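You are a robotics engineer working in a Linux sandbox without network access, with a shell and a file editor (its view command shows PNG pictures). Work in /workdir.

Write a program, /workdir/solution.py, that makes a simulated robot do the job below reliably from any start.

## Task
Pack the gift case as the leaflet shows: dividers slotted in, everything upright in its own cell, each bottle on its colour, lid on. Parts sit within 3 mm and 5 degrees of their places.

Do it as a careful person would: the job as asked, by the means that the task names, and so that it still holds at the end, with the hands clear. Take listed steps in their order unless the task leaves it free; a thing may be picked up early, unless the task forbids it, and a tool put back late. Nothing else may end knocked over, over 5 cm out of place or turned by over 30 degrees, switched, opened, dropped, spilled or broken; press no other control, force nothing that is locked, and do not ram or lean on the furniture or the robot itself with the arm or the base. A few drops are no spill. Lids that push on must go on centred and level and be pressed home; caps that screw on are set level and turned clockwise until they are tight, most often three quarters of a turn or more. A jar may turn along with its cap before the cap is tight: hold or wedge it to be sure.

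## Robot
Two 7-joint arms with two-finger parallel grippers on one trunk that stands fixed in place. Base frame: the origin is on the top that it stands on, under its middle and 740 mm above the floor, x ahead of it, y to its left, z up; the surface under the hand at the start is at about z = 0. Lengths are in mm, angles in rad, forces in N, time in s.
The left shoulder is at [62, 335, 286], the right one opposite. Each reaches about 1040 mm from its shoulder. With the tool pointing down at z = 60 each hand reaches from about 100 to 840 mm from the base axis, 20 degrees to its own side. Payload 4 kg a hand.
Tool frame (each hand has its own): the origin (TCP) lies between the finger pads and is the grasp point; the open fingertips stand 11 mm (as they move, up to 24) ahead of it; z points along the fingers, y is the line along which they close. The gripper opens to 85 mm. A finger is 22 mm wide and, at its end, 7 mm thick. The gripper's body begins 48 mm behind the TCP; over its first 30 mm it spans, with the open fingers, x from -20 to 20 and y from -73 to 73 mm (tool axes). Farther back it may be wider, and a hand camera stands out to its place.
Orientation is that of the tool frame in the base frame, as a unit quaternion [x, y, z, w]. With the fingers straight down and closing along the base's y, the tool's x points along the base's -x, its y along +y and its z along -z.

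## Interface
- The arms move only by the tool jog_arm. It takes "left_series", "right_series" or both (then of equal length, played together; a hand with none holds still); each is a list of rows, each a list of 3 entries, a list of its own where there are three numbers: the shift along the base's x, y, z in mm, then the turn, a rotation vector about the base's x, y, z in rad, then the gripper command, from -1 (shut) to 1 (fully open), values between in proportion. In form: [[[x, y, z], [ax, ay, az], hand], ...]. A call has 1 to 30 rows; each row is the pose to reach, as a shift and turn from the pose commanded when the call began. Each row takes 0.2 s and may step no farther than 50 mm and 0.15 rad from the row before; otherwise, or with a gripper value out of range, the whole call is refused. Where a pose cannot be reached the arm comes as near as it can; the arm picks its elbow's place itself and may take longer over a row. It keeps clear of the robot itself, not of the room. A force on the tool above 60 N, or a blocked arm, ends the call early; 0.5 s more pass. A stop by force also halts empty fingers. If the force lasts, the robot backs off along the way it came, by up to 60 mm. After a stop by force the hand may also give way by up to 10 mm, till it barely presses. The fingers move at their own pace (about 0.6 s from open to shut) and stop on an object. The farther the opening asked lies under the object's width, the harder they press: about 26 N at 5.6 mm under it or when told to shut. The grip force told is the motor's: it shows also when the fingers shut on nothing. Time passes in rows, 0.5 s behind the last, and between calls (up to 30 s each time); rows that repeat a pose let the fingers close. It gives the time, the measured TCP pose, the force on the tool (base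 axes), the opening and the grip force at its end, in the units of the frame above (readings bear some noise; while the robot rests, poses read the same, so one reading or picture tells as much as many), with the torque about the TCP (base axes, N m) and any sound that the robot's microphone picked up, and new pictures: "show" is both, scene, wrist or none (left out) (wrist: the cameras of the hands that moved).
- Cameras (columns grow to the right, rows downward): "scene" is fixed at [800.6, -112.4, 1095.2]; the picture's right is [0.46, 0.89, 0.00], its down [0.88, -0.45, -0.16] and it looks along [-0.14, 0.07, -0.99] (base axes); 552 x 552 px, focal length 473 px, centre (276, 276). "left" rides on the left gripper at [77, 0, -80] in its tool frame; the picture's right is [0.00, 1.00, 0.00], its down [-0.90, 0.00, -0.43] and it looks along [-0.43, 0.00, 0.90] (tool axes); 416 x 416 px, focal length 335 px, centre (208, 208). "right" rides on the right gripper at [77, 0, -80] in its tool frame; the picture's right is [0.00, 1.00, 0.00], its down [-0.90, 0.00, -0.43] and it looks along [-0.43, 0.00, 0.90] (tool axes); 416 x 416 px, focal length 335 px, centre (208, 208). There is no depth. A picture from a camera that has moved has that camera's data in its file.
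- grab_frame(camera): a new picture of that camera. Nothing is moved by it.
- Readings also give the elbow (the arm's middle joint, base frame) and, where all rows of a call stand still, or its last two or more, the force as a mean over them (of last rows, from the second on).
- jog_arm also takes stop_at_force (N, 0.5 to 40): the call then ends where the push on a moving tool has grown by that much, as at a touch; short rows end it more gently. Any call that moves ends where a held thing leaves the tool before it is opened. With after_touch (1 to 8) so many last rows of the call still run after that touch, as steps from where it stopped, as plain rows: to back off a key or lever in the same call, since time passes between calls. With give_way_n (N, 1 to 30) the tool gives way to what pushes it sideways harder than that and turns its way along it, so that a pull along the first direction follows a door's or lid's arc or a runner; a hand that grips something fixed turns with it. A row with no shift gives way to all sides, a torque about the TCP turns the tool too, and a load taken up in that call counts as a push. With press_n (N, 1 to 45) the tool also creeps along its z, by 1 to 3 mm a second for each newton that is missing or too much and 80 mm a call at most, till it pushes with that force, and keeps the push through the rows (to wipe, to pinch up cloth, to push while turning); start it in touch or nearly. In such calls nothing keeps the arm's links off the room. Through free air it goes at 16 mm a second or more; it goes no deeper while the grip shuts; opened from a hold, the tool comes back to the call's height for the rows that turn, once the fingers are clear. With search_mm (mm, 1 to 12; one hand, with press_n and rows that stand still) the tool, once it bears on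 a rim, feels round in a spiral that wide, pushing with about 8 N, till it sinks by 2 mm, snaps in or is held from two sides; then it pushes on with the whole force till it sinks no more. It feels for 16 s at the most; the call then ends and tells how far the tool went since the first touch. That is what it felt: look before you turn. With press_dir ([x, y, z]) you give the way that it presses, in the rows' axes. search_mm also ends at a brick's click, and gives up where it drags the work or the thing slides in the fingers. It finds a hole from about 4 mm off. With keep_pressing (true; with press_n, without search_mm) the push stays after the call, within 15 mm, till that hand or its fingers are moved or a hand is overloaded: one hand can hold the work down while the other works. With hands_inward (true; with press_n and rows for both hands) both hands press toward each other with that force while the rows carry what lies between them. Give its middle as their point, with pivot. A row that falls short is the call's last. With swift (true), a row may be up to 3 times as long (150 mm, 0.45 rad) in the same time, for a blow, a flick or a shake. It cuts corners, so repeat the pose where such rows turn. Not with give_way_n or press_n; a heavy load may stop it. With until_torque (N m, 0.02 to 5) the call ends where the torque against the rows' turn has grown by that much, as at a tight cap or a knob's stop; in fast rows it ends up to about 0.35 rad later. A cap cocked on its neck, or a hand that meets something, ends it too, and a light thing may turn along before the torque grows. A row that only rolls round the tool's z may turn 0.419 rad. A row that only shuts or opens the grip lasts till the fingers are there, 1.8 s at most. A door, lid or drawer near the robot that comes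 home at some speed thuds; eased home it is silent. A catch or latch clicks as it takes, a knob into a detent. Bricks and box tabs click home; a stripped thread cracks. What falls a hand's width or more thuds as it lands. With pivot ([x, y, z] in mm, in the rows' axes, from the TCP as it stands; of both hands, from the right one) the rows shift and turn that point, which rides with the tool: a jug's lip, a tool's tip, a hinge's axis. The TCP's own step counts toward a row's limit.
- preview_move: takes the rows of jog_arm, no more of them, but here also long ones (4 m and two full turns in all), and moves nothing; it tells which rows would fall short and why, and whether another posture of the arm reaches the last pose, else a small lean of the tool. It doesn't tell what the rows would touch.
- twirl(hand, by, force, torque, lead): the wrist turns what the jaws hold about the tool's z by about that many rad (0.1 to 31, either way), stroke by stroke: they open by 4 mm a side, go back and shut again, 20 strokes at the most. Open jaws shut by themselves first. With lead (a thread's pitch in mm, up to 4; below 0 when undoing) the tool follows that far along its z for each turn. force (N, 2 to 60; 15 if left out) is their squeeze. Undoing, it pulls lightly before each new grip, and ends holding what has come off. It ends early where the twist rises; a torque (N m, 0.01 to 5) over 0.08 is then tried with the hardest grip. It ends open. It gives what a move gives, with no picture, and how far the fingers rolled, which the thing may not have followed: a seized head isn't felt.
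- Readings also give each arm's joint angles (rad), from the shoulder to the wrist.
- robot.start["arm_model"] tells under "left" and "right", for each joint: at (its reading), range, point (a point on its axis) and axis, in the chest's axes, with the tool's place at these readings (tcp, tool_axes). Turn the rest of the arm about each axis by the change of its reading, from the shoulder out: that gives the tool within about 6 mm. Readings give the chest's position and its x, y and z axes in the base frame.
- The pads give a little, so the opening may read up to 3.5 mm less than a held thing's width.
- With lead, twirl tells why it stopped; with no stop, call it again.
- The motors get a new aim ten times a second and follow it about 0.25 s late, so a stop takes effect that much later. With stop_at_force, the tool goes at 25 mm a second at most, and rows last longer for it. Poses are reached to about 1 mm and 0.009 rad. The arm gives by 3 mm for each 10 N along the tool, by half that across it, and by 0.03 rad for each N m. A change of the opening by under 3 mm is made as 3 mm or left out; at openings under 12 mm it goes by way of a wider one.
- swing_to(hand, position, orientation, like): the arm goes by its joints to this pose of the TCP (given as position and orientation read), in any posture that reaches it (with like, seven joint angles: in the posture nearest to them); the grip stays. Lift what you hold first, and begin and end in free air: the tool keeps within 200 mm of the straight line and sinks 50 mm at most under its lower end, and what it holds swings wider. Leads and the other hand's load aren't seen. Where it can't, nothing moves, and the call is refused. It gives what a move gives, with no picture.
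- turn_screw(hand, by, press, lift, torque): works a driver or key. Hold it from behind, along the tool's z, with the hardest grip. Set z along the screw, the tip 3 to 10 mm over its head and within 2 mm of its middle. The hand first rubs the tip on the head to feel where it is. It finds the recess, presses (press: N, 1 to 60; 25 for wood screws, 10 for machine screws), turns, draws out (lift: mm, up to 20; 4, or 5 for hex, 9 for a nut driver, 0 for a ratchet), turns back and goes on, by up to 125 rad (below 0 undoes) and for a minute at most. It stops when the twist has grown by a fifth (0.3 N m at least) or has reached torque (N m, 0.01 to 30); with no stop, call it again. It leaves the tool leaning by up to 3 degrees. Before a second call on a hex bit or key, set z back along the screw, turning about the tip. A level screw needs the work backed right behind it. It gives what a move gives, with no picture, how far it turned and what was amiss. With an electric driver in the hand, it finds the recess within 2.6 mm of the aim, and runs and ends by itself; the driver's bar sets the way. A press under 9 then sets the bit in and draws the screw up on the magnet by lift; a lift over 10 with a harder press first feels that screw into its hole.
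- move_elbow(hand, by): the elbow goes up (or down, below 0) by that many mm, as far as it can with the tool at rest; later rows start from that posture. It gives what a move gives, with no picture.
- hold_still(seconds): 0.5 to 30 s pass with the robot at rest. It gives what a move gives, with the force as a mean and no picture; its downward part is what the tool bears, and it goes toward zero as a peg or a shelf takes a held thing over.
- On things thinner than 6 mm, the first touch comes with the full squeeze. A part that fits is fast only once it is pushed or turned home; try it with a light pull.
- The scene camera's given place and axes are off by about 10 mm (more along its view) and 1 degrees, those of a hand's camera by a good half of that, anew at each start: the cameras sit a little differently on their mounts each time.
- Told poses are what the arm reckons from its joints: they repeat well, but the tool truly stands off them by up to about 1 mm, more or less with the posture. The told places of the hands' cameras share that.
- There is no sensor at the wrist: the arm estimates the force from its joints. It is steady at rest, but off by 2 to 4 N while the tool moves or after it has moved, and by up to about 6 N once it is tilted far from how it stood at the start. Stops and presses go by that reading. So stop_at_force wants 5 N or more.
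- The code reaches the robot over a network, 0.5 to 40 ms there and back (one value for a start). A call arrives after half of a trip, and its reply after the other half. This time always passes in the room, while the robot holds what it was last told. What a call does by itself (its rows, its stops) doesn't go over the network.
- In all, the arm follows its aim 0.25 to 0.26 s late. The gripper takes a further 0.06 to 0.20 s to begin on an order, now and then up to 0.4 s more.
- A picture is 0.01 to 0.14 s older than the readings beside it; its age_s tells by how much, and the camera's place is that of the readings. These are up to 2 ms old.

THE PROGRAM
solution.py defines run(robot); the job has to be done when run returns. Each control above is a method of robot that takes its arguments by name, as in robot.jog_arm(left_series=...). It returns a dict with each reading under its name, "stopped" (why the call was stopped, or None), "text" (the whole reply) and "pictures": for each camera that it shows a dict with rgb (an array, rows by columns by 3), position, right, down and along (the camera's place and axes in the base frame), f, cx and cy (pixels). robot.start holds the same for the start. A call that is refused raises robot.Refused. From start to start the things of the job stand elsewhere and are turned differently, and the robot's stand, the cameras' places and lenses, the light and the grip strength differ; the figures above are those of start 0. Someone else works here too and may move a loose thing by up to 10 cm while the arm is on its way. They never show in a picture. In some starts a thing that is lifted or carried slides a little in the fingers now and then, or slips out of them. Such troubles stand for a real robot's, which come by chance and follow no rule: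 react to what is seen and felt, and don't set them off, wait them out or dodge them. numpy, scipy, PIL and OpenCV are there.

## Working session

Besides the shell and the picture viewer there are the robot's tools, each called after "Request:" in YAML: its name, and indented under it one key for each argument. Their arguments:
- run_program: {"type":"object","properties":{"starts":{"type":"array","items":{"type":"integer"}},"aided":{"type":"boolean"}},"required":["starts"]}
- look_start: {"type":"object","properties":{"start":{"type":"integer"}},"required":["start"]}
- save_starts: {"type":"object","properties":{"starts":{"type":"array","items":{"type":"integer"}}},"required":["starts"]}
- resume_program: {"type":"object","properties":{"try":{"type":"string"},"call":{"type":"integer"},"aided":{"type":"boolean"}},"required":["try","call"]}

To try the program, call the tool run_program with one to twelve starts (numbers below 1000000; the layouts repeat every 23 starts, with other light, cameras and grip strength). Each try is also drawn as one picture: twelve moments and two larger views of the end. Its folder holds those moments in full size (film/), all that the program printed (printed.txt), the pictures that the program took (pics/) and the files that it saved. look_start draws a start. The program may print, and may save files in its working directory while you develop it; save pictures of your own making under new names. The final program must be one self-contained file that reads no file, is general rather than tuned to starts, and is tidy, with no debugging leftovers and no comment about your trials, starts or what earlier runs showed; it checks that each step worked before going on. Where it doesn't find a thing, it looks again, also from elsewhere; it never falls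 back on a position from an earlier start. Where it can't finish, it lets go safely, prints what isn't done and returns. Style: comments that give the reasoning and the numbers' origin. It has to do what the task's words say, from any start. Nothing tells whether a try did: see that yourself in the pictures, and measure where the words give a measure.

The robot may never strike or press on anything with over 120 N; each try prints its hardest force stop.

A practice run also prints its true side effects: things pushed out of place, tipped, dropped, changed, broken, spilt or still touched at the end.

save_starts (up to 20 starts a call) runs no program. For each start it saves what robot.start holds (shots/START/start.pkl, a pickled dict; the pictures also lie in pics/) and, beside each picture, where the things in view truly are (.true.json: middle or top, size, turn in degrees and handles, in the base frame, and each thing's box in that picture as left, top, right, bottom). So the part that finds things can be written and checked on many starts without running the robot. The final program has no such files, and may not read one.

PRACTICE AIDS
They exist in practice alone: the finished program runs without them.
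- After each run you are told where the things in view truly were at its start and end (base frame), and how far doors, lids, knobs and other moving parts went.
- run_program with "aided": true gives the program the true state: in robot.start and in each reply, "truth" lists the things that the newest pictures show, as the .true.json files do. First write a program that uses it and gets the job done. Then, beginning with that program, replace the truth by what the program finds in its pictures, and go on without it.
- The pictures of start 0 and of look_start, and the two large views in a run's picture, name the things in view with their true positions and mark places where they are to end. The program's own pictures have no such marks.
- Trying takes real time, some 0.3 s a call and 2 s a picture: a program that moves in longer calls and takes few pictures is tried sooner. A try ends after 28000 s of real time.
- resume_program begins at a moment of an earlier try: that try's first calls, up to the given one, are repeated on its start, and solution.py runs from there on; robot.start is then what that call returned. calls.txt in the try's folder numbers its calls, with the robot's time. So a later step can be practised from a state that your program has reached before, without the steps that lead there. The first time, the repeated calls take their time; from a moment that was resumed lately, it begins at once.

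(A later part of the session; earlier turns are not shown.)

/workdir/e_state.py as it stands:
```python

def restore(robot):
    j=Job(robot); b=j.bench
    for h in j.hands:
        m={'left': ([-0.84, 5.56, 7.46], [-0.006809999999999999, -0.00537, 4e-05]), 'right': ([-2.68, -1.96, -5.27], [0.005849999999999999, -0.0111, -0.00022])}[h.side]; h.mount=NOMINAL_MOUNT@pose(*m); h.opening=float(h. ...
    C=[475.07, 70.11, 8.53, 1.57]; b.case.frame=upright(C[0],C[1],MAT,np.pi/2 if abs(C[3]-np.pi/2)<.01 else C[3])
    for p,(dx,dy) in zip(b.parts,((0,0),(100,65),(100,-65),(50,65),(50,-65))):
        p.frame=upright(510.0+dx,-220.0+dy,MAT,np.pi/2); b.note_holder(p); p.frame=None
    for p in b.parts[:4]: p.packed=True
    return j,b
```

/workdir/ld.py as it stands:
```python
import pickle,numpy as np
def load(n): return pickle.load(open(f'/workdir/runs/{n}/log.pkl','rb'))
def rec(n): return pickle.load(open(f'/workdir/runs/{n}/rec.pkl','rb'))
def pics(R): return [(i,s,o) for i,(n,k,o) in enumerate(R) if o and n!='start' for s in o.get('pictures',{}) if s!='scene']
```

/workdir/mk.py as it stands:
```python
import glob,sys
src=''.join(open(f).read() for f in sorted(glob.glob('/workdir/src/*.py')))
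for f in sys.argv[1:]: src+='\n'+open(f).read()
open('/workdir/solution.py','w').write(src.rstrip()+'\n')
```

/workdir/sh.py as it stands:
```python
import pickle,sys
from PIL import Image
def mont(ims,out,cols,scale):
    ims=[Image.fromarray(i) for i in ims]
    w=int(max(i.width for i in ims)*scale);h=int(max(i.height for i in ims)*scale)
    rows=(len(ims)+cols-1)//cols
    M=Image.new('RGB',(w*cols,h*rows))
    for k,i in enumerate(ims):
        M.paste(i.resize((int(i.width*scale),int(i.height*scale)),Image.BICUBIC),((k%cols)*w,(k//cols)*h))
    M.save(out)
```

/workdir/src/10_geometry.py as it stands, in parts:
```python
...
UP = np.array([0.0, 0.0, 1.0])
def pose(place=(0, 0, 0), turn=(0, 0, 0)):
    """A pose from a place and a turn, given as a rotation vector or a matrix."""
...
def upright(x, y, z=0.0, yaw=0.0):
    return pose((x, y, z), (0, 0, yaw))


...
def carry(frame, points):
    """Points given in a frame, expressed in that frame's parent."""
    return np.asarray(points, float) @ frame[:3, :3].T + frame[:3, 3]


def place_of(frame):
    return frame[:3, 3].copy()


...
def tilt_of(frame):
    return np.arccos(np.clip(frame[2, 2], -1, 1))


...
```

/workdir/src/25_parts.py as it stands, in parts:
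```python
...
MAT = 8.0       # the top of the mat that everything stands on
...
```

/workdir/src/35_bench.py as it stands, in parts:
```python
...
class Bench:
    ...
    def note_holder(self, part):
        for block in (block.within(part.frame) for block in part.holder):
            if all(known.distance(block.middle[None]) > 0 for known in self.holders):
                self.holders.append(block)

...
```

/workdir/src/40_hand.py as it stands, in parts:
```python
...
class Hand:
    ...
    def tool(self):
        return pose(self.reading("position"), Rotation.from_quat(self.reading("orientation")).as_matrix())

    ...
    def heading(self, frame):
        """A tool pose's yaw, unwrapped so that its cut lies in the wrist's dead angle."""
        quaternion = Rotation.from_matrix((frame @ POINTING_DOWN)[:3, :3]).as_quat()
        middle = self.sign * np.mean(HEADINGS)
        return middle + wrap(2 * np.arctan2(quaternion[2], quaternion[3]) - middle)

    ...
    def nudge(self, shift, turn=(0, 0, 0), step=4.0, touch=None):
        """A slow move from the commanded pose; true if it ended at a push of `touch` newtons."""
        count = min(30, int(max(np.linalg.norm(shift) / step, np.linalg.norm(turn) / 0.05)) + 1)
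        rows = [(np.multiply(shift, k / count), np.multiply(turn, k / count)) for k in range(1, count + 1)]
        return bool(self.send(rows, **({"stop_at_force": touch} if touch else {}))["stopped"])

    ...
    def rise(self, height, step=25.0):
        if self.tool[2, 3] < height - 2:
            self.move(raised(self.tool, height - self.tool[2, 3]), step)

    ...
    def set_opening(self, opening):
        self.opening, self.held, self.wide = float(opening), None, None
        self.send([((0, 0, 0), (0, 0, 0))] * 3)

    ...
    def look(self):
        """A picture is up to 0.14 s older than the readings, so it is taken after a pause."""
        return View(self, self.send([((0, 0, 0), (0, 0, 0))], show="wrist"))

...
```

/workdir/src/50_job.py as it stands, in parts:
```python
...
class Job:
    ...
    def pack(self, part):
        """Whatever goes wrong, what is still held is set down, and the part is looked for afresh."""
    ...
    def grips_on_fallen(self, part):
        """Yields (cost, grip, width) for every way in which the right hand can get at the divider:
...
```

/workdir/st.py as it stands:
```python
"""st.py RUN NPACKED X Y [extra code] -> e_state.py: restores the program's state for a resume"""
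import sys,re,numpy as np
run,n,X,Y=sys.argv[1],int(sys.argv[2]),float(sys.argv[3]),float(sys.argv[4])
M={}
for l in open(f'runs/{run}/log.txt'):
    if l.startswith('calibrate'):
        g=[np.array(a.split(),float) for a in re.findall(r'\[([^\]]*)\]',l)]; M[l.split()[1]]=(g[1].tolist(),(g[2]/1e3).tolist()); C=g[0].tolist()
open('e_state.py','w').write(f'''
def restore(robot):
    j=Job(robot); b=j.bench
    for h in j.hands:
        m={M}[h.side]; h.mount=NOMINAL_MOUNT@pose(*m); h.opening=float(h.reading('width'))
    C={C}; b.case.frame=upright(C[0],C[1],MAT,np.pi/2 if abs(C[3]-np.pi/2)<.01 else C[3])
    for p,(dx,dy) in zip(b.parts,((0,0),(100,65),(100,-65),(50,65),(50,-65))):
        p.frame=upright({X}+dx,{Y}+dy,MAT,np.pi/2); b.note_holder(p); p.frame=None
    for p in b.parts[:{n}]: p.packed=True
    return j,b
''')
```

```bash
cd /workdir && cat src/50*
```

```text
# ------------------------------------------------------------------------------------------
# The job
# ------------------------------------------------------------------------------------------

CARRY = 125.0     # a carried part's foot clears everything; the tallest, a packed bottle, is at 108
CLEAR = 120.0     # and so do empty fingertips
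LOOK = 175.0      # the TCP's height for looking and for travel with empty fingers
HOVER = 6.0       # the gap under a part while it is lined up
SPARE = 10.0      # by how much the fingers open wider than a fallen divider
STANDOFF = 25.0   # from how far they approach it along their own axis
# Where a part is aimed, try by try, in case its measured pose is off by a little.
AIMS = [(0, 0), (0, 0), (0.7, 0), (-0.7, 0), (0, 0.7), (0, -0.7)]
OBSERVER = np.radians(50)  # the bearing from the case to the watching camera, and its slant


def clear_of_leaflet(tool):
    """Whether camera and knuckles stay 25 mm in front of the leaflet, which stands at x = 330 at
    the most and leans back by 0.6 mm a mm."""
    x, _, z = carry(tool, [(100, 0, -80), (0, 75, -60), (0, -75, -60)]).T
    return (x > 330 - 0.6 * z + 25).all()


class Job:
    def __init__(self, robot):
        readings = dict(robot.start)
        self.left, self.right = self.hands = [Hand(robot, side, readings) for side in ("left", "right")]
        self.bench = Bench()
        self.scans = 0

    def other(self, hand):
        return self.left if hand is self.right else self.right

    def run(self):
        for hand in self.hands:
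            hand.unwind()
            hand.set_opening(85)
        self.calibrate()
        *contents, lid = self.bench.parts
        for _ in range(3):
            for part in contents:
                self.pack(part)
            if self.inspect_contents():
                return self.pack(lid)
        raise Trouble("the contents do not stay in their places")

    # -- Looking round ---------------------------------------------------------------------

    def scan(self, hand):
        """Pictures of a hand's half of the table from straight above, each time from new places."""
        aside = 25 * (self.scans // 2 % 3)
        self.scans += 1
        hand.rest()
        views, rows = [], (520, 380, 240, 100, -40)
        for x, y in [(440, y) for y in rows] + [(580, y) for y in rows[::-1]]:
            hand.move(hand.aimed((x - aside / 2, hand.sign * (y + aside), 100), 330, hand.sign * np.pi / 2, 0, 0))
            views.append(hand.look())
        hand.rest()
        return views

    def calibrate(self):
        """Calibrates both hand cameras on the case, seen from all four sides, and finds the parts."""
        for _ in range(3):
            views = self.scan(self.left) + self.scan(self.right)
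            self.bench.case.frame = self.bench.spot_case(views, np.arange(0, np.pi, 0.03))
            if all(self.bench.calibrate(hand, self.circle_case(hand), [view for view in views if view.hand is hand])
                   for hand in self.hands):
                return self.bench.find_lost(views, EdgeMaps(views, 1.2))
        raise Missing(self.bench.case)

    def circle_case(self, hand):
        views = []
        for quarter in range(4):
            goal = hand.aimed(carry(self.bench.case.frame, FLOOR * UP), 290, hand.sign * quarter * np.pi / 2, 0.36)
            if hand.reaches(goal):
                hand.move(goal)
                views.append(hand.look())
        hand.rest()
        return views

    def survey(self, part):
        """Looks for a part all over the table, and checks the case and the other parts meanwhile."""
        bench = self.bench
        self.right.rest()
        views = self.scan(self.left) + self.scan(self.right)
        maps = EdgeMaps(views, 1.2)
        if not bench.find_case(views, maps):
            return
        bench.check_seat(part, views)  # it may have slipped into its seat
        for other in bench.loose():
            if other.frame is not None and not bench.refit(other, views, proof=0.7):
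                other.frame = None
        bench.find_lost(views, maps)
        if part.frame is None and isinstance(part, Divider) and bench.holders:
            bench.find_fallen(part, views)

    def find_case(self, hand):
        views = self.scan(hand)
        self.bench.find_case(views, EdgeMaps(views, 1.2))

    def inspect_contents(self):
        """Before the lid hides them: whether all items still stand in their places."""
        self.left.rest()
        views = self.circle_case(self.right)
        if not self.bench.refit(self.bench.case, views):
            self.find_case(self.right)
            views = self.circle_case(self.right)
        for part in self.bench.parts:
            if isinstance(part, Item):
                self.bench.check_seat(part, views)
        return not self.bench.loose(Item)

    # -- One part --------------------------------------------------------------------------

    def pack(self, part):
        """Whatever goes wrong, what is still held is set down, and the part is looked for afresh."""
        for _ in range(7):
            if part.frame is None:
                self.survey(part)
            if part.frame is not None and not part.packed:
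                LOG("=== pack", part.name)
                try:
                    self.attempt(part)
                except Trouble as trouble:
                    print(f"Starting over with the {part.name}: {trouble}.")
                    for hand in sorted(self.hands, key=lambda hand: hand.held is not None):
                        self.put_down(hand, part)
                    part.frame = None
            if part.packed:
                return
        raise Trouble(f"the {part.name} could not be packed")

    def attempt(self, part):
        if part.fallen:
            if not self.retrieve(part):
                return self.make_room(part)
            hand, yaw = self.right, self.seat_yaws(part)[0]
        else:
            hand, grip, yaw = self.plan(part)
            self.take(hand, part, grip)
        self.deliver(hand, part, yaw)
        self.make_sure(hand, part)

    def seat_yaws(self, part):
        """The yaws with which a hand may bring a part. Between an item's neighbours there is most room
        along the diagonals. Otherwise the holding hand's camera keeps away from the watching hand."""
        if isinstance(part, Item):
            return yaw_of(self.bench.case.frame) + np.pi / 4 + np.arange(4) * np.pi / 2
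        return [yaw for yaw in yaw_of(self.bench.seat(part)) + np.array([0, np.pi]) if np.cos(yaw - OBSERVER) > 0]

    def plan(self, part):
        """Chooses the hand, its grip (the tool's pose in the part's frame) and its yaw in the case."""
        case = self.bench.case.frame
        seat = self.bench.seat(part)
        neighbours = np.array([place_of(self.bench.seat(other) if other.packed else other.frame)[:2] for other in self.bench.parts
                               if other is not part and isinstance(other, Item) and other.frame is not None])
        options = []
        if isinstance(part, Item):
            grips = [(hand, yaw, lean) for hand in self.hands for lean in (0, -0.1, 0.1, -0.2, 0.2)
                     for yaw in np.arange(24) * np.pi / 12]
        else:  # dividers and lid stand on the right
            grips = [(self.right, yaw, 0) for yaw in (0, np.pi)]
        for hand, yaw, lean in grips:
            grip = tool_pose(part.grip, yaw, lean)
            at_part = part.frame @ grip
            if not (hand.reaches(at_part, raised(at_part, CARRY - MAT)) and clear_of_leaflet(at_part)):
                continue
            crowding = 0
            if len(neighbours):
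                tips = carry(at_part, [(x, side * (part.opening / 2 + 12.5), 0) for x in (-11, 0, 11) for side in SIDES])
                gap = np.linalg.norm(tips[:, None, :2] - neighbours, axis=2).min() - 14
                crowding = max(0, 20 - gap) / 3
            for seat_yaw in self.seat_yaws(part):
                at_case = tool_pose(place_of(seat) + part.grip + (CARRY - seat[2, 3]) * UP, seat_yaw, lean)
                if hand.reaches(at_case):
                    turn = abs(hand.heading(at_case) - hand.heading(at_part))
                    stretch = max(hand.stretch(at_part), hand.stretch(at_case))
                    awkward = abs(hand.sign * hand.heading(at_part) - np.pi / 2)
                    # The camera sees most of the case from above its middle.
                    aside = np.linalg.norm((place_of(at_case @ hand.mount) - place_of(case))[:2])
                    cost = crowding + 20 * abs(lean) + 0.3 * (turn + awkward) + stretch / 100 + aside / 50
                    options.append((cost, hand, grip, seat_yaw))
        if not options:
            raise Trouble(f"the {part.name} is out of reach")
        return min(options, key=lambda option: option[0])[1:]

    def take(self, hand, part, grip):
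        """Looks at the part twice on the way down, grips it and lifts it straight up."""
        self.other(hand).rest()
        hand.rise(LOOK)
        hand.opening = part.opening
        # A long part needs distance to fit in the picture, and a divider shows its length only from aside.
        first = part.frame @ grip
        first[:3, 3] = first[0, 3] - 45 * isinstance(part, Divider), first[1, 3], LOOK + part.half[0]
        hand.move(first)
        views = []
        for gap in (part.depth + 12, 0):
            views.append(hand.look())
            if not self.bench.refit(part, views, judged=np.s_[-1:]):
                raise Missing(part)
            goal = raised(part.frame @ grip, gap)
            if gap:
                hand.move(raised(goal, max(CLEAR + fingertip(0) - goal[2, 3], 0)))
            else:
                hand.settle(np.eye(4), raised(goal, hand.tool[2, 3] - goal[2, 3]), 1.0)
            if hand.lower(goal):
                raise Missing(part)
        part.frame = part.facing(part.frame, hand.heading(hand.tool))
        hand.grasp(part, part.width)
        hand.rise(hand.tool[2, 3] + CARRY - part.frame[2, 3])

    def put_down(self, hand, part):
        """Sets a part down where it came from, if the hand still holds it, and withdraws. A divider
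        that had fallen is held above the holders, and is laid on them."""
        if hand.held is not None and part.fallen:
            hand.lower(raised(hand.tool, MAT - hand.tool[2, 3]))
        elif hand.held is not None:
            hand.rise(hand.tool[2, 3] + CARRY - (hand.tool @ hand.held)[2, 3])
            self.other(hand).rest()
            hand.held = pinched(hand.held)
            hand.move(raised(part.frame, CARRY - part.frame[2, 3]) @ inverse(hand.held))
            for aside in AIMS:  # a divider may have to be offered to its holder several times
                above = part.frame @ pose((*aside, 25))
                hand.lower(above @ inverse(hand.held))
                hand.settle(hand.held, above, 0.3)
                hand.nudge(-26 * UP, step=1.5, touch=6)
                if (hand.tool @ hand.held)[2, 3] < part.frame[2, 3] + 6:
                    break
        hand.release()
        hand.nudge(-30 * hand.tool[:3, 2], step=10)
        hand.rise(LOOK)

    def seat(self, part, yaw, height=0, aside=(0, 0)):
        """A part's pose above its seat, for a hand that comes at a given yaw."""
        return part.facing(self.bench.seat(part) @ pose((*aside, height)), yaw)

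    def views_of(self, hand, part):
        """Dividers and the lid hide their own ends from the hand's camera, so the other hand watches."""
        return [hand.look()] if isinstance(part, Item) else [hand.look(), self.other(hand).look()]

    def measure(self, hand, part):
        """Measures how the part is held; gives its foot's place over the seat, and its tilt."""
        frame = self.bench.sight(part, hand.tool @ pinched(hand.held), self.views_of(hand, part), (0, -4, -8))
        hand.held = inverse(hand.tool) @ frame
        foot, tilt = self.bench.misplacement(part, frame)
        LOG("   foot", foot, "tilt", round(tilt * 1e3), "held", place_of(hand.held))
        return foot, tilt

    def deliver(self, hand, part, yaw):
        """Carries the held part to the case and leaves it in its seat."""
        other, height = self.other(hand), CARRY - MAT - part.seat[2, 3]
        for _ in range(3):
            hand.move(self.seat(part, yaw, height) @ inverse(hand.held))
            if not isinstance(part, Item):
                other.opening = 85
                target = np.r_[place_of(self.bench.seat(part))[:2], part.height + 25]
                other.move(other.aimed(target, 310, OBSERVER + np.pi, OBSERVER))
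            try:
                self.measure(hand, part)
                hand.settle(hand.held, self.seat(part, yaw, height), 1.5)
                return self.insert(hand, part, yaw)
            except Missing as trouble:
                if trouble.thing is not self.bench.case:
                    raise
                print(f"Looking round: {trouble}.")
                hand.rest()
                self.find_case(other)
        raise Missing(self.bench.case)

    def insert(self, hand, part, yaw):
        """Lines the part up just above the case, lowers it in and lets go once it is down."""
        hover = part.entry + HOVER
        for aside in AIMS:
            hand.lower(self.seat(part, yaw, hover, aside) @ inverse(hand.held))
            for _ in range(3):
                hand.settle(hand.held, self.seat(part, yaw, hover, aside), part.aim)
                foot, tilt = self.measure(hand, part)
                if np.hypot(*(foot[:2] - aside)) < 1.5 * part.aim and tilt < 0.015 and foot[2] > part.entry + 1:
                    break
            # A part that catches at one end pivots in the fingers before any force shows, so the
            # first few mm are checked by eye.
            if not hand.nudge((part.entered - foot[2]) * UP, step=1.0, touch=6):
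                before = tilt
                foot, tilt = self.measure(hand, part)
                if foot[2] < part.entered + 3 and tilt < before + 0.02 and np.hypot(*foot[:2]) < TOLERANCE:
                    hand.nudge((part.release - foot[2]) * UP, step=2.0, touch=part.push)
                    foot, tilt = self.bench.misplacement(part, hand.tool @ hand.held)
                    LOG("   down", foot)
                    if foot[2] < max(part.release, 0) + 6:  # it may have slid down a little meanwhile
                        return hand.release()
            LOG("   BLOCKED")
            hand.nudge((hover + 4 - self.bench.misplacement(part, hand.tool @ hand.held)[0][2]) * UP)
            self.measure(hand, part)
        raise Trouble(f"the {part.name} does not go in")

    def make_sure(self, hand, part):
        """Looks whether a part sits in its seat. A divider or the lid is pressed home if it stands high."""
        above = raised(hand.tool, max(LOOK - hand.tool[2, 3], 50))
        hand.move(above, 25)
        if isinstance(part, Item):
            self.bench.check_seat(part, [hand.look()])
            if not part.packed:
                self.bench.check_seat(part, self.circle_case(hand))
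            return
        seat = self.seat(part, hand.heading(above))
        for _ in range(3):
            part.frame = self.bench.sight(part, seat, self.views_of(hand, part), (0, 5, 11, 17))
            foot, tilt = self.bench.misplacement(part, part.frame)
            LOG("   seated", foot, "tilt", round(tilt * 1e3))
            part.packed = np.hypot(*foot[:2]) < TOLERANCE and foot[2] + tilt * part.half[0] < 2.5
            if part.packed:
                return
            hand.set_opening(0)
            top = carry(seat, (part.height + fingertip(0)) * UP)
            hand.lower(pose(top + (foot[2] + 5) * UP))
            hand.lower(pose(top - 8 * UP), 1.0, part.push + 5)
            hand.move(above, 25)
        raise Trouble(f"the {part.name} does not go home")

    # -- A divider that has slipped and fallen over ----------------------------------------

    def grips_on_fallen(self, part):
        """Yields (cost, grip, width) for every way in which the right hand can get at the divider:
        by its faces from the top or the foot, or by its long edges from either face."""
        hand, obstacles = self.right, self.bench.solids(part) + self.bench.holders
        obstacles = [solid for solid in obstacles if solid.distance(place_of(part.frame)[None]) < 250]
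        half = part.height / 2
        # Each way: a roll about the divider's length, the width, and the tips' height above its middle.
        ways = [(roll, part.width, half - depth) for roll in (0, np.pi) for depth in (part.depth, 11)]
        ways += [(side * np.pi / 2 + skew, part.height, part.width / 2 - half * abs(skew) - depth)
                 for side in SIDES for skew in (0, -0.13, 0.13, -0.26, 0.26) for depth in (2.5, 4.5, 9)]
        for roll, width, tips in ways:
            points = gripper(width, width + SPARE)
            # The end across from the camera stays free for the other hand.
            for yaw, along in product((0, np.pi), np.arange(46 - part.half[0], part.half[0] - 9, 4.5)):
                grip = (pose(half * UP, (roll, 0, 0)) @ upright(0, 0, 0, yaw)
                        @ tool_pose((-along, 0, tips + fingertip(width)), 0))
                tool = part.frame @ grip
                tilt, above = np.pi - tilt_of(tool), backed(tool, STANDOFF)
                if tilt > 1.0 or carry(tool, points)[:, 2].min() < MAT - 2.5 or not hand.reaches(
                        tool, above, raised(above, CARRY)):
                    continue
                path = np.vstack([carry(frame, points) for frame in (tool, above, raised(above, 25))])
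                room = min(solid.distance(path) for solid in obstacles)
                if room > 1.5:
                    skew = abs(wrap(roll, np.pi / 2))
                    yield tips / 4 - min(room, 6) + 3 * tilt + 6 * skew + abs(along) / 15 - 12 * (roll == 0), grip, width

    def retrieve(self, part):
        """Leaves the divider in the right hand, held as if from its holder; false if there is no way at it."""
        hand = self.right
        options = list(self.grips_on_fallen(part))
        if not options:
            return False
        _, grip, width = min(options, key=lambda option: option[0])
        LOG("grip", _, len(options), width, place_of(grip), np.degrees(np.pi - tilt_of(part.frame @ grip)))
        goal, hand.opening = part.frame @ grip, width + SPARE
        above = backed(goal, STANDOFF)
        hand.move(raised(above, max(LOOK - above[2, 3], 0)))
        hand.lower(above)
        hand.settle(np.eye(4), above, 0.7)
        hand.lower(goal, step=2.0)
        hand.grasp(part, width)
        if hand.held[0, 0] > 0:  # its x axis is to point away from the camera, as after any grip
            hand.held = hand.held @ upright(0, 0, 0, np.pi)
        hand.rise(hand.tool[2, 3] + CARRY - MAT)
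        if np.linalg.norm(place_of(grip) - part.grip) > 5:
            self.turn_up(part)
        part.fallen, part.frame = False, upright(*self.bench.rack[:2], MAT, -np.pi / 2)
        return True

    def turn_up(self, part):
        """The left hand takes the divider by its free end and turns its top to the right hand, which
        takes it anew. They meet above the holders, each leaning 45 degrees to its own side."""
        left, right = self.hands
        middle, length = pose(part.height / 2 * UP), part.half[0]
        meeting = tool_pose(self.bench.rack + (-40, 40, 140 + 0.75 * length), np.pi / 2, -np.pi / 4)
        # The pose in which the divider is taken anew, with its x axis toward the left hand.
        turned = meeting @ POINTING_DOWN @ inverse(middle)
        meeting[:3, 3] -= meeting[:3, :3] @ place_of(right.held @ middle)
        right.move(meeting, 25)
        part.frame = right.tool @ right.held
        ends = [pose((length - 20 + fingertip(part.width), 0, part.height / 2), (0, np.pi / 2, 0)) @ tool_pose((0, 0, 0), yaw)
                for yaw in (0, np.pi)]
        grip = min(ends, key=lambda end: sum(abs(left.heading(frame @ end) - np.pi * 0.8) for frame in (part.frame, turned)))
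        self.pass_on(part, right, left, grip)
        left.move(turned @ inverse(left.held), 15)
        part.frame = left.tool @ left.held
        self.pass_on(part, left, right, tool_pose(part.grip, 0))
        left.rest()

    @staticmethod
    def pass_on(part, giver, taker, grip):
        """One hand takes a divider by its faces from the other, which draws back."""
        goal = part.frame @ grip
        taker.opening = 24
        taker.move(backed(goal, 35), 25)
        if taker.lower(goal):
            raise Missing(part)
        taker.grasp(part, part.width)
        giver.release()
        giver.move(backed(giver.tool, 60), 15)

    def make_room(self, part):
        """A short divider waits till its fellows are packed. If there are none, the lid is in the way:
        it is set down crosswise on the bare strip of table to the right of the mat."""
        fellows = [other for other in self.bench.loose(type(part)) if other.frame is not None and not other.fallen]
        if fellows:
            other = fellows[-1]
            part.frame, part.fallen, other.frame = other.frame, False, None
            return
        lid, part.frame = self.bench.lid, None
        aside = upright(self.bench.rack[0] - 70, self.bench.rack[1] - 212, 0, np.pi)
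        if lid.frame is None or np.linalg.norm(place_of(lid.frame) - place_of(aside)) < 50:
            raise Trouble(f"there is no way at the {part.name}")
        try:
            self.take(self.right, lid, self.plan(lid)[1])
            lid.frame = aside
        finally:
            self.put_down(self.right, lid)


def run(robot):
    job = Job(robot)
    try:
        job.run()
    except Trouble as trouble:
        print(f"Stopped: {trouble}.")
    for hand in job.hands:
        try:
            hand.rest()
        except Trouble as trouble:
            print(f"Not withdrawn: {trouble}.")
    left = [part.name for part in job.bench.loose()]
    print("Not done: " + ", ".join(left) + "." if left else "The case is packed and closed.")
```

```bash
cd /workdir && sed -i "s/h.opening=float(h.reading('width'))/h.opening=min(85.0,float(h.reading('width')))/" st.py && ls runs | tail -20 && grep -n "=== pack" runs/017_start103/log.txt && sed -n '/=== pack short divider 4/,+30p' runs/017_start103/log.txt | cut -c1-220 | head -60
```

```text
012_start24
013_start25
013_start26
013_start31
013_start41
014_start26
014_start29
014_start31
014_start41
015_start29
016_start29
017_start100
017_start101
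017_start102
017_start103
017_start52
017_start64
018_start102
019_start103
020_start103
98:=== pack long divider
149:=== pack short divider 1
231:=== pack short divider 1
272:=== pack short divider 2
319:=== pack short divider 3
364:=== pack short divider 4
442:=== pack short divider 4
519:=== pack short divider 4
=== pack short divider 4
  #239 jog l 499.3 22 [482.6, 366.6, 315.0] F [1.2, 1.0, 1.4] w 85.3  
  #240 jog l 502.2 12 [450.6, 430.2, 340.4] F [1.2, 0.8, 0.2] w 85.3  
  #241 jog r 506.3 18 [514.5, -285.5, 221.4] F [0.8, -0.2, 0.1] w 13.9  
  #242 jog r 507.0 1 [514.4, -285.1, 221.4] F [0.7, -0.2, 0.1] w 13.9 {'show': 'wrist'} 
refit short divider 4 1 [ 560.08 -285.55    8.  ] [-0.35 -0.23 -0.02 -0.  ] 0.94 [176]
  #243 jog r 508.3 4 [560.6, -285.0, 143.8] F [-0.8, 0.8, -0.4] w 13.9  
  #244 jog r 511.0 11 [559.7, -286.0, 99.6] F [-0.2, 0.7, 1.3] w 13.9 {'stop_at_force': 6} 
  #245 jog r 511.8 1 [559.8, -286.1, 100.1] F [-0.2, 0.6, 1.3] w 13.9 {'show': 'wrist'} 
refit short divider 4 1 [ 560.03 -285.51    8.  ] [ 0.03  0.06  0.15 -0.  ] 1.0 [176 181]
     settle [0.23 0.59 0.  ] [ 7.07 -4.24  0.15]
  #246 jog r 512.9 3 [560.0, -286.1, 100.5] F [-1.4, -0.4, 1.1] w 13.9  
     settle [ 0.03  0.59 -0.4 ] [-1.41 -4.24  0.15]
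  #247 jog r 515.0 8 [560.1, -285.2, 70.8] F [-0.4, -0.7, -0.3] w 13.9 {'stop_at_force': 6} 
  #248 jog r 516.5 3 [560.0, -285.3, 71.9] F [0.2, -0.6, 1.0] w 2.7  
  #249 jog r 518.0 8 [559.5, -285.0, 156.4] F [0.4, -0.9, -1.3] w 0.0  stopped in row 6 (right hand): the held thing left the tool; the commanded pose is now the
  #250 jog r 519.5 3 [559.8, -284.9, 156.5] F [0.2, -1.2, -1.4] w 13.9  
  #251 jog r 520.4 2 [559.8, -284.4, 174.8] F [0.4, 0.3, 0.2] w 13.9  
  #252 jog r 521.7 4 [559.5, -285.0, 231.0] F [-0.9, -0.2, 0.0] w 13.9  
  #253 jog r 523.9 8 [449.6, -429.8, 339.1] F [-0.4, 0.1, -1.0] w 13.9  
  #254 jog l 525.9 7 [413.3, 599.9, 332.3] F [-0.6, 0.0, -0.4] w 85.3  
  #255 jog l 526.6 1 [413.5, 599.5, 332.5] F [-0.6, -0.1, -0.4] w 85.3 {'show': 'wrist'} 
  #256 jog l 528.3 5 [414.9, 459.0, 331.2] F [0.0, 1.7, -1.3] w 85.3  
  #257 jog l 529.0 1 [414.9, 458.8, 331.1] F [0.0, 1.3, -1.1] w 85.3 {'show': 'wrist'} 
  #258 jog l 530.6 5 [413.6, 319.2, 332.2] F [1.2, 0.1, -0.9] w 85.3  
  #259 jog l 531.4 1 [413.7, 319.5, 332.2] F [1.2, 0.1, -1.0] w 85.3 {'show': 'wrist'} 
  #260 jog l 533.0 5 [414.3, 179.0, 332.4] F [0.6, 0.5, -0.8] w 85.3  
  #261 jog l 533.7 1 [414.4, 179.5, 332.4] F [0.7, 0.5, -0.8] w 85.3 {'show': 'wrist'} 
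  #262 jog l 535.4 5 [414.1, 39.6, 332.0] F [1.7, 0.3, -1.0] w 85.3  
  #263 jog l 536.1 1 [414.0, 39.5, 332.0] F [1.8, 0.3, -1.0] w 85.3 {'show': 'wrist'} 
  #264 jog l 537.7 5 [554.8, 39.8, 332.2] F [1.2, -0.4, 0.1] w 85.3  
=== pack short divider 4
  #296 jog r 598.2 7 [515.0, -285.3, 221.0] F [1.1, -0.4, 0.8] w 13.9  
  #297 jog r 598.9 1 [515.1, -285.4, 220.7] F [1.4, -1.1, 0.6] w 13.9 {'show': 'wrist'} 
refit short divider 4 1 [ 559.86 -284.91    8.  ] [ 0.02  0.07 -0.04  0.  ] 0.93 [174]
  #298 jog r 600.3 4 [559.7, -284.7, 143.6] F [0.3, 0.8, 0.3] w 13.9  
  #299 jog r 603.0 11 [560.2, -284.7, 101.0] F [1.5, 0.0, -0.5] w 13.9 {'stop_at_force': 6} 
  #300 jog r 603.7 1 [560.0, -285.9, 100.7] F [1.0, 0.0, 0.0] w 13.9 {'show': 'wrist'} 
refit short divider 4 1 [ 559.9  -284.97    8.  ] [-0.06 -0.04  0.   -0.  ] 0.99 [174 181]
     settle [-0.1   0.93  0.  ] [-0.    2.83  7.38]
  #301 jog r 604.9 3 [560.0, -284.7, 100.9] F [-0.6, 0.4, -0.6] w 13.9  
     settle [-0.1  -0.27 -0.2 ] [ 1.41  1.42 -1.1 ]
  #302 jog r 607.0 8 [560.3, -284.9, 71.8] F [1.6, -0.4, 0.0] w 13.9 {'stop_at_force': 6} 
  #303 jog r 608.5 3 [560.3, -284.9, 71.9] F [1.5, -0.4, 0.3] w 2.7  
  #304 jog r 610.1 8 [559.8, -285.5, 174.3] F [1.0, -0.6, 0.1] w 0.0  stopped in row 7 (right hand): the held thing left the tool; the commanded pose is now the
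  #305 jog r 611.6 3 [560.1, -285.3, 174.3] F [0.9, 0.0, 1.0] w 13.9  
  #306 jog r 612.9 4 [559.8, -285.1, 230.4] F [0.7, -0.8, -0.8] w 13.9  
  #307 jog r 615.0 8 [449.9, -430.6, 339.6] F [0.1, -0.2, -0.8] w 13.9  
  #308 jog l 616.7 6 [438.5, 549.5, 332.3] F [1.0, 1.0, -1.8] w 85.3  
  #309 jog l 617.4 1 [438.7, 549.3, 332.4] F [0.7, 0.8, -1.8] w 85.3 {'show': 'wrist'} 
  #310 jog l 619.1 5 [439.8, 408.7, 331.6] F [3.4, -0.2, -0.6] w 85.3  
  #311 jog l 619.8 1 [439.6, 409.2, 331.6] F [3.4, -0.2, -0.5] w 85.3 {'show': 'wrist'} 
  #312 jog l 621.5 5 [439.2, 269.5, 332.9] F [0.4, 1.4, -0.5] w 85.3  
  #313 jog l 622.2 1 [439.1, 269.9, 332.7] F [0.5, 1.3, -0.5] w 85.3 {'show': 'wrist'} 
  #314 jog l 623.7 5 [439.1, 128.7, 332.3] F [0.3, 0.7, -0.4] w 85.3  
  #315 jog l 624.4 1 [439.1, 128.9, 332.3] F [0.5, 0.6, -0.4] w 85.3 {'show': 'wrist'} 
  #316 jog l 626.1 5 [439.4, -11.1, 331.4] F [1.2, 0.6, 0.5] w 85.3  
  #317 jog l 626.8 1 [439.3, -10.7, 331.6] F [1.1, 0.6, 0.4] w 85.3 {'show': 'wrist'} 
  #318 jog l 628.4 5 [579.4, -10.3, 331.8] F [0.4, -1.0, 0.5] w 85.3  
  #319 jog l 629.1 1 [579.2, -10.1, 331.9] F [0.5, -0.9, 0.5] w 85.3 {'show': 'wrist'} 
```

```bash
cd /workdir && cat t36.py; cat dev.py; cat sm.py; cat show.py
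```

```text
from dev import *
class RB:
    start={}
def scene(run,ids,packed,X,Y):
    R,Vw,C=replay(run); views=[Vw[i] for i in ids if i in Vw.keys()]
    j=Job(RB); b=j.bench; b.case.frame=upright(C[0],C[1],MAT,C[3])
    for p,(dx,dy) in zip(b.parts,((0,0),(100,65),(100,-65),(50,65),(50,-65))):
        p.frame=upright(X+dx,Y+dy,MAT,np.pi/2); b.note_holder(p); p.frame=None
    for p in b.parts[:packed]: p.packed=True
    return j,b,views
out=[]
for run,ids,n,X,Y in (('017_start103',range(305,349),4,510,-220),('017_start100',range(82,124),0,560,-270)):
    j,b,views=scene(run,ids,n,X,Y); t=time.time(); VERB.clear()
    maps=EdgeMaps(views,1.2); b.find_case(views,maps); b.find_lost(views,maps); print(time.time()-t,len(b.holders),b.rack)
    p=b.parts[n]; print(p.name,p.fallen,carry(p.frame,28*UP),np.degrees(tilt_of(p.frame)))
    for k in range(2):
        t=time.time(); G=sorted(j.grips_on_fallen(p),key=lambda g:g[0]); print(len(G),time.time()-t)
        for c,g,w in G[:4]: print(round(c,2),w,place_of(g),place_of(p.frame@g),np.degrees(np.pi-tilt_of(p.frame@g)),j.right.heading(p.frame@g))
        b.lid.frame=None
import glob,pickle,time,sys
exec(''.join(open(f).read() for f in sorted(glob.glob('/workdir/src/*.py'))))
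from ld import load
def LOG(*a):
    if VERB: print(*a)
VERB=[1]
from sh import mont
np.set_printoptions(precision=2,suppress=True,linewidth=200)
class H:
    def __init__(s,side): s.side=side; s.mount=NOMINAL_MOUNT.copy()
def draw(view,shapes,scale=2,camera=None,solids=()):
    im=cv2.resize(view.rgb.astype(np.uint8),None,fx=scale,fy=scale,interpolation=cv2.INTER_CUBIC)
    sol=[*solids]+[s for sh in shapes for s in sh.solids]
    for sh,col in zip(shapes,[(0,255,255),(255,0,255),(0,255,0),(255,0,0),(0,0,255)]*9):
        P=sh.edges[:,:3]; P=P[view.sees(P,sol,camera)]
        for u in view.project(P,camera): cv2.circle(im,tuple(np.round(((u+.5)*scale-.5)*16).astype(int)),12,col,-1,cv2.LINE_AA,4)
    return im
from ld import rec,pics
NAMES={'measure':'bar measure','recipe tube':'recipe tube','green bottle':'mint','yellow bottle':'lemon','orange bottle':'ginger','red bottle':'cherry','blue bottle':'lavender','purple bottle':'elder','brown bottle':'cinnamon','cream bottle':'vanilla','lid':'lid','long divider':'long'}
def truth(start):
    import json
    T=[]
    for c in ('scene','left','right'): T+=json.load(open(f'/workdir/shots/{start%23}/pics/000_{c}.true.json'))['things']
    return T
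def draw(view,shapes,scale=2,camera=None,solids=()):
    camera=view.camera if camera is None else camera
    im=cv2.resize(view.rgb.astype(np.uint8),None,fx=scale,fy=scale,interpolation=cv2.INTER_CUBIC)
    sol=[*solids]+[s for sh in shapes for s in sh.solids]
    for sh,col in zip(shapes,[(0,255,255),(255,0,255),(0,255,0),(255,0,0),(0,0,255)]*9):
        P=sh.edges[sh.shows(camera[:3,3]),:3]; P=P[view.sees(P,sol,camera)]
        for u in view.project(P,camera): cv2.circle(im,tuple(np.round(((u+.5)*scale-.5)*16).astype(int)),12,col,-1,cv2.LINE_AA,4)
    return im
class Lazy:
    def __init__(s,d,hs): s.d=d; s.hands=hs
    def __getitem__(s,i): return View(*s.d[i])
    def keys(s): return s.d.keys()
def replay(run):
    """hands with calibrated mounts, and views by call number"""
    import re
    R=rec(run); hs={s:H(s) for s in('left','right')}
    for l in open(f'/workdir/runs/{run}/log.txt'):
        if l.startswith('calibrate'):
            g=[np.array(a.split(),float) for a in re.findall(r'\[([^\]]*)\]',l)]; hs[l.split()[1]].mount=NOMINAL_MOUNT@pose(g[1],g[2]/1e3); C=g[0]
    return R,Lazy({i:(hs[s],o) for i,s,o in pics(R)},hs),C
def crop(im,view,point,size,scale=2):
    u=((view.project(np.array([point],float))[0]+.5)*scale).astype(int); im=np.pad(im,((size,size),(size,size),(0,0)))
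    return im[u[1]+size//2:u[1]+size//2+size,u[0]+size//2:u[0]+size//2+size]

_RP={}
def sights(run):
    if run not in _RP: _RP.clear(); _RP[run]=replay(run)
    return pickle.load(open(f'/workdir/runs/{run}/sights.pkl','rb')),_RP[run][1]
def bench_at(d):
    b=Bench(); b.case.frame=d['state']['case'].copy()
    for p,(f,k) in zip(b.parts,d['state']['parts']): p.frame,p.packed=f,k
    return b,b.parts[d['part']]
import sys,re,numpy as np
np.set_printoptions(precision=1,suppress=True,linewidth=200)
def arr(l,k=0): return np.array(re.findall(r'\[([^\]]*)\]',l)[k].replace(',',' ').split(),float)
for run in sys.argv[1:]:
    print('##',run)
    for blk in open(f'runs/{run}/log.txt').read().split('=== pack ')[1:]:
        L=blk.split('\n'); S=[arr(l) for l in L if l.startswith('sight')]; N=[arr(l,1) for l in L if l.startswith('sight')]
        rf=[float(re.findall(r'\] ([\d.]+) \[',l)[-1]) for l in L if l.startswith('refit')]
        g=lambda key:[l for l in L if l.strip().startswith(key)]
        held=[arr(l,1) for l in g('foot')]
        print(f'{L[0][:15]:15}','rf',min(rf,default=0),'n',len(S),'sup',*(np.round(np.min(S,0),2) if S else []),'edges',*(np.min(N,0).astype(int) if S else []),'B'*len(g('BLOCKED')),
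              'held',*(held[-1:]),'down',*[arr(l)[2].round(1) for l in g('down')],'seat',*[f"{arr(l)}{l.split('tilt')[1]}" for l in g('seated')])
from dev import *
run=sys.argv[1]; R,Vw,C=replay(run)
ids=[int(a) for a in sys.argv[2:]]
mont([Vw[i].rgb.astype(np.uint8) for i in ids],'v/a.png',3 if len(ids)!=4 else 2,1.3)
```

```bash
cd /workdir && cat > t37.py <<'E'
from dev import *
class RB:
    start={}
def scene(packed,X,Y):
    j=Job(RB); b=j.bench; b.case.frame=upright(X-35,Y+290,MAT,np.pi/2)
    for p,(dx,dy) in zip(b.parts,((0,0),(100,65),(100,-65),(50,65),(50,-65))):
        p.frame=upright(X+dx,Y+dy,MAT,np.pi/2); b.note_holder(p)
    for p in b.parts[:packed]: p.packed=True
    b.lid.frame=upright(X-110,Y,8,np.pi/2)
    return j,b
j,b=scene(4,510,-220)
p=b.parts[4]; p.fallen=True
p.frame=pose((559.81,-284.17,23.64),Rotation.from_matrix([[.01,.01,-1],[-1,-.01,-.01],[-.01,1,.01]]).as_matrix())
print(p.frame, carry(p.frame,28*UP))
G=sorted(j.grips_on_fallen(p),key=lambda g:g[0]); print(len(G))
for c,g,w in G[:4]: print(round(c,2),w,place_of(g),place_of(p.frame@g),np.degrees(np.pi-tilt_of(p.frame@g)),j.right.heading(p.frame@g))
E
python t37.py; grep -n "fallen\|refit short divider 4" runs/017_start103/log.txt | tail; cat runs/017_start103/printed.txt; ls runs/017_start103 runs/017_start103/film
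```

```text
[[   0.01    0.01   -1.    559.81]
 [  -1.     -0.01   -0.01 -284.17]
 [  -0.01    1.      0.01   23.64]
 [   0.      0.      0.      1.  ]] [ 531.81 -284.45   23.92]
0
369:refit short divider 4 1 [ 560.08 -285.55    8.  ] [-0.35 -0.23 -0.02 -0.  ] 0.94 [176]
373:refit short divider 4 1 [ 560.03 -285.51    8.  ] [ 0.03  0.06  0.15 -0.  ] 1.0 [176 181]
427:refit short divider 4 2 [475.02 138.09  14.  ] [ 0.06 -0.75 -0.34  0.  ] 0.26 [0 0]
441:refit short divider 4 1 [ 559.93 -284.93    8.  ] [-0.93  0.08 -0.4  -0.01] 0.94 [131  39]
445:refit short divider 4 1 [ 559.86 -284.91    8.  ] [ 0.02  0.07 -0.04  0.  ] 0.93 [174]
449:refit short divider 4 1 [ 559.9  -284.97    8.  ] [-0.06 -0.04  0.   -0.  ] 0.99 [174 181]
502:refit short divider 4 2 [475.37 139.06  14.  ] [-0.32 -1.73 -0.39 -0.01] 0.27 [0 0]
516:refit short divider 4 2 [363.45 632.97   8.  ] [7.45 2.97 0.21 0.04] 0.48 [0 0]
517:refit short divider 4 2 [522.17 630.87   8.  ] [-0.14 -0.87 -0.29  0.01] 0.41 [0 0]
518:refit short divider 4 2 [621.71 631.28   8.  ] [-0.22  1.29 -0.15 -0.04] 0.51 [0 0]
Starting over with the short divider 1: it slipped out of the fingers.
Starting over with the short divider 4: it slipped out of the fingers.
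Starting over with the short divider 4: it slipped out of the fingers.
Stopped: the short divider 4 is out of reach.
Not done: short divider 4, measure, recipe tube, green bottle, yellow bottle, orange bottle, red bottle, blue bottle, purple bottle, brown bottle, cream bottle, lid.
runs/017_start103:
calls.txt
film
film.png
log.txt
pics
printed.txt
rec.pkl
solution.py

runs/017_start103/film:
00_0s.png
01_24s.png
02_47s.png
03_79s.png
04_117s.png
05_175s.png
06_213s.png
07_267s.png
08_351s.png
09_441s.png
10_547s.png
11_665s.png
```

```bash
cd /workdir && python st.py 017_start103 4 510 -220 && cat > e7.py <<'E'

def run(robot):
    j,b=restore(robot)
    p=b.parts[4]; h=j.right
    h.opening=0
    h.rise(h.tool[2,3]+95); h.nudge((2.5,0,0)); h.set_opening(14)
    robot.grab_frame(camera='scene')
    po=Job.pass_on
    def pass_on(part,g,t,grip):
        try: po(part,g,t,grip)
        finally: robot.grab_frame(camera='scene'); g.look(); t.look()
    j.pass_on=pass_on
    j.pack(p)
E
python mk.py e_state.py e7.py devwrap.py; sed -n 245,250p runs/017_start103/calls.txt | cut -c1-200
```

```text
245 511.8 s jog_arm
246 512.9 s jog_arm
247 515.0 s jog_arm
248 516.5 s jog_arm
249 518.0 s jog_arm
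250 519.5 s jog_arm
```

Request:
resume_program:
  try: "017_start103"
  call: 248

```text
start 103: the program crashed; ended at 518 s after 1 calls; force stops 0; side effects: none; picture: runs/021_start103/film.png
truly, at the start (base frame, mm): long divider middle [510.0, -220.0, 36.0], turned 90.0 degrees; short divider middle [610.0, -285.0, 36.0], turned 90.0 degrees; short divider middle [610.0, -155.0, 36.0], turned 90.0 degrees; short divider middle [560.0, -285.0, 36.0], turned 90.0 degrees; short divider middle [560.0, -155.0, 36.0], turned 90.0 degrees; cherry gift bottle middle [495.0, 320.0, 55.0], turned 100.0 degrees; ginger gift bottle middle [638.0, 167.0, 55.0], turned 120.0 degrees; lemon gift bottle middle [378.0, 369.0, 55.0], turned -158.0 degrees; mint gift bottle middle [541.0, 480.0, 55.0], turned -56.0 degrees; vanilla gift bottle middle [628.0, 390.0, 55.0], turned 37.0 degrees; cinnamon gift bottle middle [349.0, 276.0, 55.0], turned 107.0 degrees; elderberry gift bottle middle [608.0, 18.0, 55.0], turned 145.0 degrees; lavender gift bottle middle [373.0, 135.0, 55.0], turned 22.0 degrees; recipe tube middle [427.0, 470.0, 53.0], turned 154.0 degrees; bar measure middle [554.0, 392.0, 51.0], turned -176.0 degrees; gift case lid middle [400.0, -220.0, 56.0], turned 90.0 degrees
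truly, at the end (base frame, mm): long divider middle [475.0, 70.0, 42.0], turned 90.0 degrees; short divider middle [475.0, 47.0, 42.0], turned -180.0 degrees; short divider middle [475.0, 2.0, 42.0], turned -180.0 degrees; short divider middle [588.0, -285.0, 24.0], turned 90.0 degrees; short divider middle [475.0, 92.0, 42.0], turned 180.0 degrees; cherry gift bottle middle [495.0, 320.0, 55.0], turned 100.0 degrees; ginger gift bottle middle [638.0, 167.0, 55.0], turned 120.0 degrees; lemon gift bottle middle [378.0, 369.0, 55.0], turned -158.0 degrees; mint gift bottle middle [541.0, 480.0, 55.0], turned -56.0 degrees; vanilla gift bottle middle [628.0, 390.0, 55.0], turned 37.0 degrees; cinnamon gift bottle middle [349.0, 276.0, 55.0], turned 107.0 degrees; elderberry gift bottle middle [608.0, 18.0, 55.0], turned 145.0 degrees; lavender gift bottle middle [373.0, 135.0, 55.0], turned 22.0 degrees; recipe tube middle [427.0, 470.0, 53.0], turned 154.0 degrees; bar measure middle [554.0, 392.0, 51.0], turned -176.0 degrees; gift case lid middle [400.0, -220.0, 56.0], turned 90.0 degrees
Traceback (most recent call last):
  File "solution.py", line 1531, in run
    try: _run(_Rec(robot))
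         ~~~~^^^^^^^^^^^^^
  File "solution.py", line 1500, in run
    h.rise(h.tool[2,3]+95); h.nudge((2.5,0,0)); h.set_opening(14)
    ~~~~~~^^^^^^^^^^^^^^^^
  File "solution.py", line 984, in rise
    self.move(raised(self.tool, height - self.tool[2, 3]), step)
    ~~~~~~~~~^^^^^^^^^^^^^^^^^^^^^^^^^^^^^^^^^^^^^^^^^^^^^^^^^^^
  File "solution.py", line 967, in move
    raise Trouble(f"the {self.side} arm was stopped: {reply['stopped']}")
<run_path>.Trouble: the right arm was stopped: stopped in row 6 (right hand): the held thing left the tool; the commanded pose is now the measured one
```

```bash
cd /workdir && cat > e7.py <<'E'

def run(robot):
    j,b=restore(robot)
    p=b.parts[4]; h=j.right
    h.opening=0
    try: h.rise(h.tool[2,3]+95); h.nudge((2.5,0,0))
    except Trouble as t: print(t)
    h.set_opening(14)
    robot.grab_frame(camera='scene')
    po=Job.pass_on
    def pass_on(part,g,t,grip):
        try: po(part,g,t,grip)
        finally: robot.grab_frame(camera='scene'); g.look(); t.look()
    j.pass_on=pass_on
    j.pack(p)
E
python mk.py e_state.py e7.py devwrap.py
```

```text
(no output)
```

Request:
resume_program:
  try: "017_start103"
  call: 248

```text
start 103: the program ran to its end; ended at 651 s after 69 calls; force stops 0; side effects: none; picture: runs/022_start103/film.png
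truly, at the start (base frame, mm): long divider middle [510.0, -220.0, 36.0], turned 90.0 degrees; short divider middle [610.0, -285.0, 36.0], turned 90.0 degrees; short divider middle [610.0, -155.0, 36.0], turned 90.0 degrees; short divider middle [560.0, -285.0, 36.0], turned 90.0 degrees; short divider middle [560.0, -155.0, 36.0], turned 90.0 degrees; cherry gift bottle middle [495.0, 320.0, 55.0], turned 100.0 degrees; ginger gift bottle middle [638.0, 167.0, 55.0], turned 120.0 degrees; lemon gift bottle middle [378.0, 369.0, 55.0], turned -158.0 degrees; mint gift bottle middle [541.0, 480.0, 55.0], turned -56.0 degrees; vanilla gift bottle middle [628.0, 390.0, 55.0], turned 37.0 degrees; cinnamon gift bottle middle [349.0, 276.0, 55.0], turned 107.0 degrees; elderberry gift bottle middle [608.0, 18.0, 55.0], turned 145.0 degrees; lavender gift bottle middle [373.0, 135.0, 55.0], turned 22.0 degrees; recipe tube middle [427.0, 470.0, 53.0], turned 154.0 degrees; bar measure middle [554.0, 392.0, 51.0], turned -176.0 degrees; gift case lid middle [400.0, -220.0, 56.0], turned 90.0 degrees
truly, at the end (base frame, mm): long divider middle [475.0, 70.0, 42.0], turned 90.0 degrees; short divider middle [475.0, 47.0, 42.0], turned -180.0 degrees; short divider middle [475.0, 2.0, 42.0], turned -180.0 degrees; short divider middle [475.0, 137.0, 42.0], turned 180.0 degrees; short divider middle [475.0, 92.0, 42.0], turned 180.0 degrees; cherry gift bottle middle [495.0, 320.0, 55.0], turned 100.0 degrees; ginger gift bottle middle [638.0, 167.0, 55.0], turned 120.0 degrees; lemon gift bottle middle [378.0, 369.0, 55.0], turned -158.0 degrees; mint gift bottle middle [541.0, 480.0, 55.0], turned -56.0 degrees; vanilla gift bottle middle [628.0, 390.0, 55.0], turned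 37.0 degrees; cinnamon gift bottle middle [349.0, 276.0, 55.0], turned 107.0 degrees; elderberry gift bottle middle [608.0, 18.0, 55.0], turned 145.0 degrees; lavender gift bottle middle [373.0, 135.0, 55.0], turned 22.0 degrees; recipe tube middle [427.0, 470.0, 53.0], turned 154.0 degrees; gift case lid middle [400.0, -220.0, 56.0], turned 90.0 degrees; gift case middle [475.0, 70.0, 33.0], turned 90.0 degrees
```

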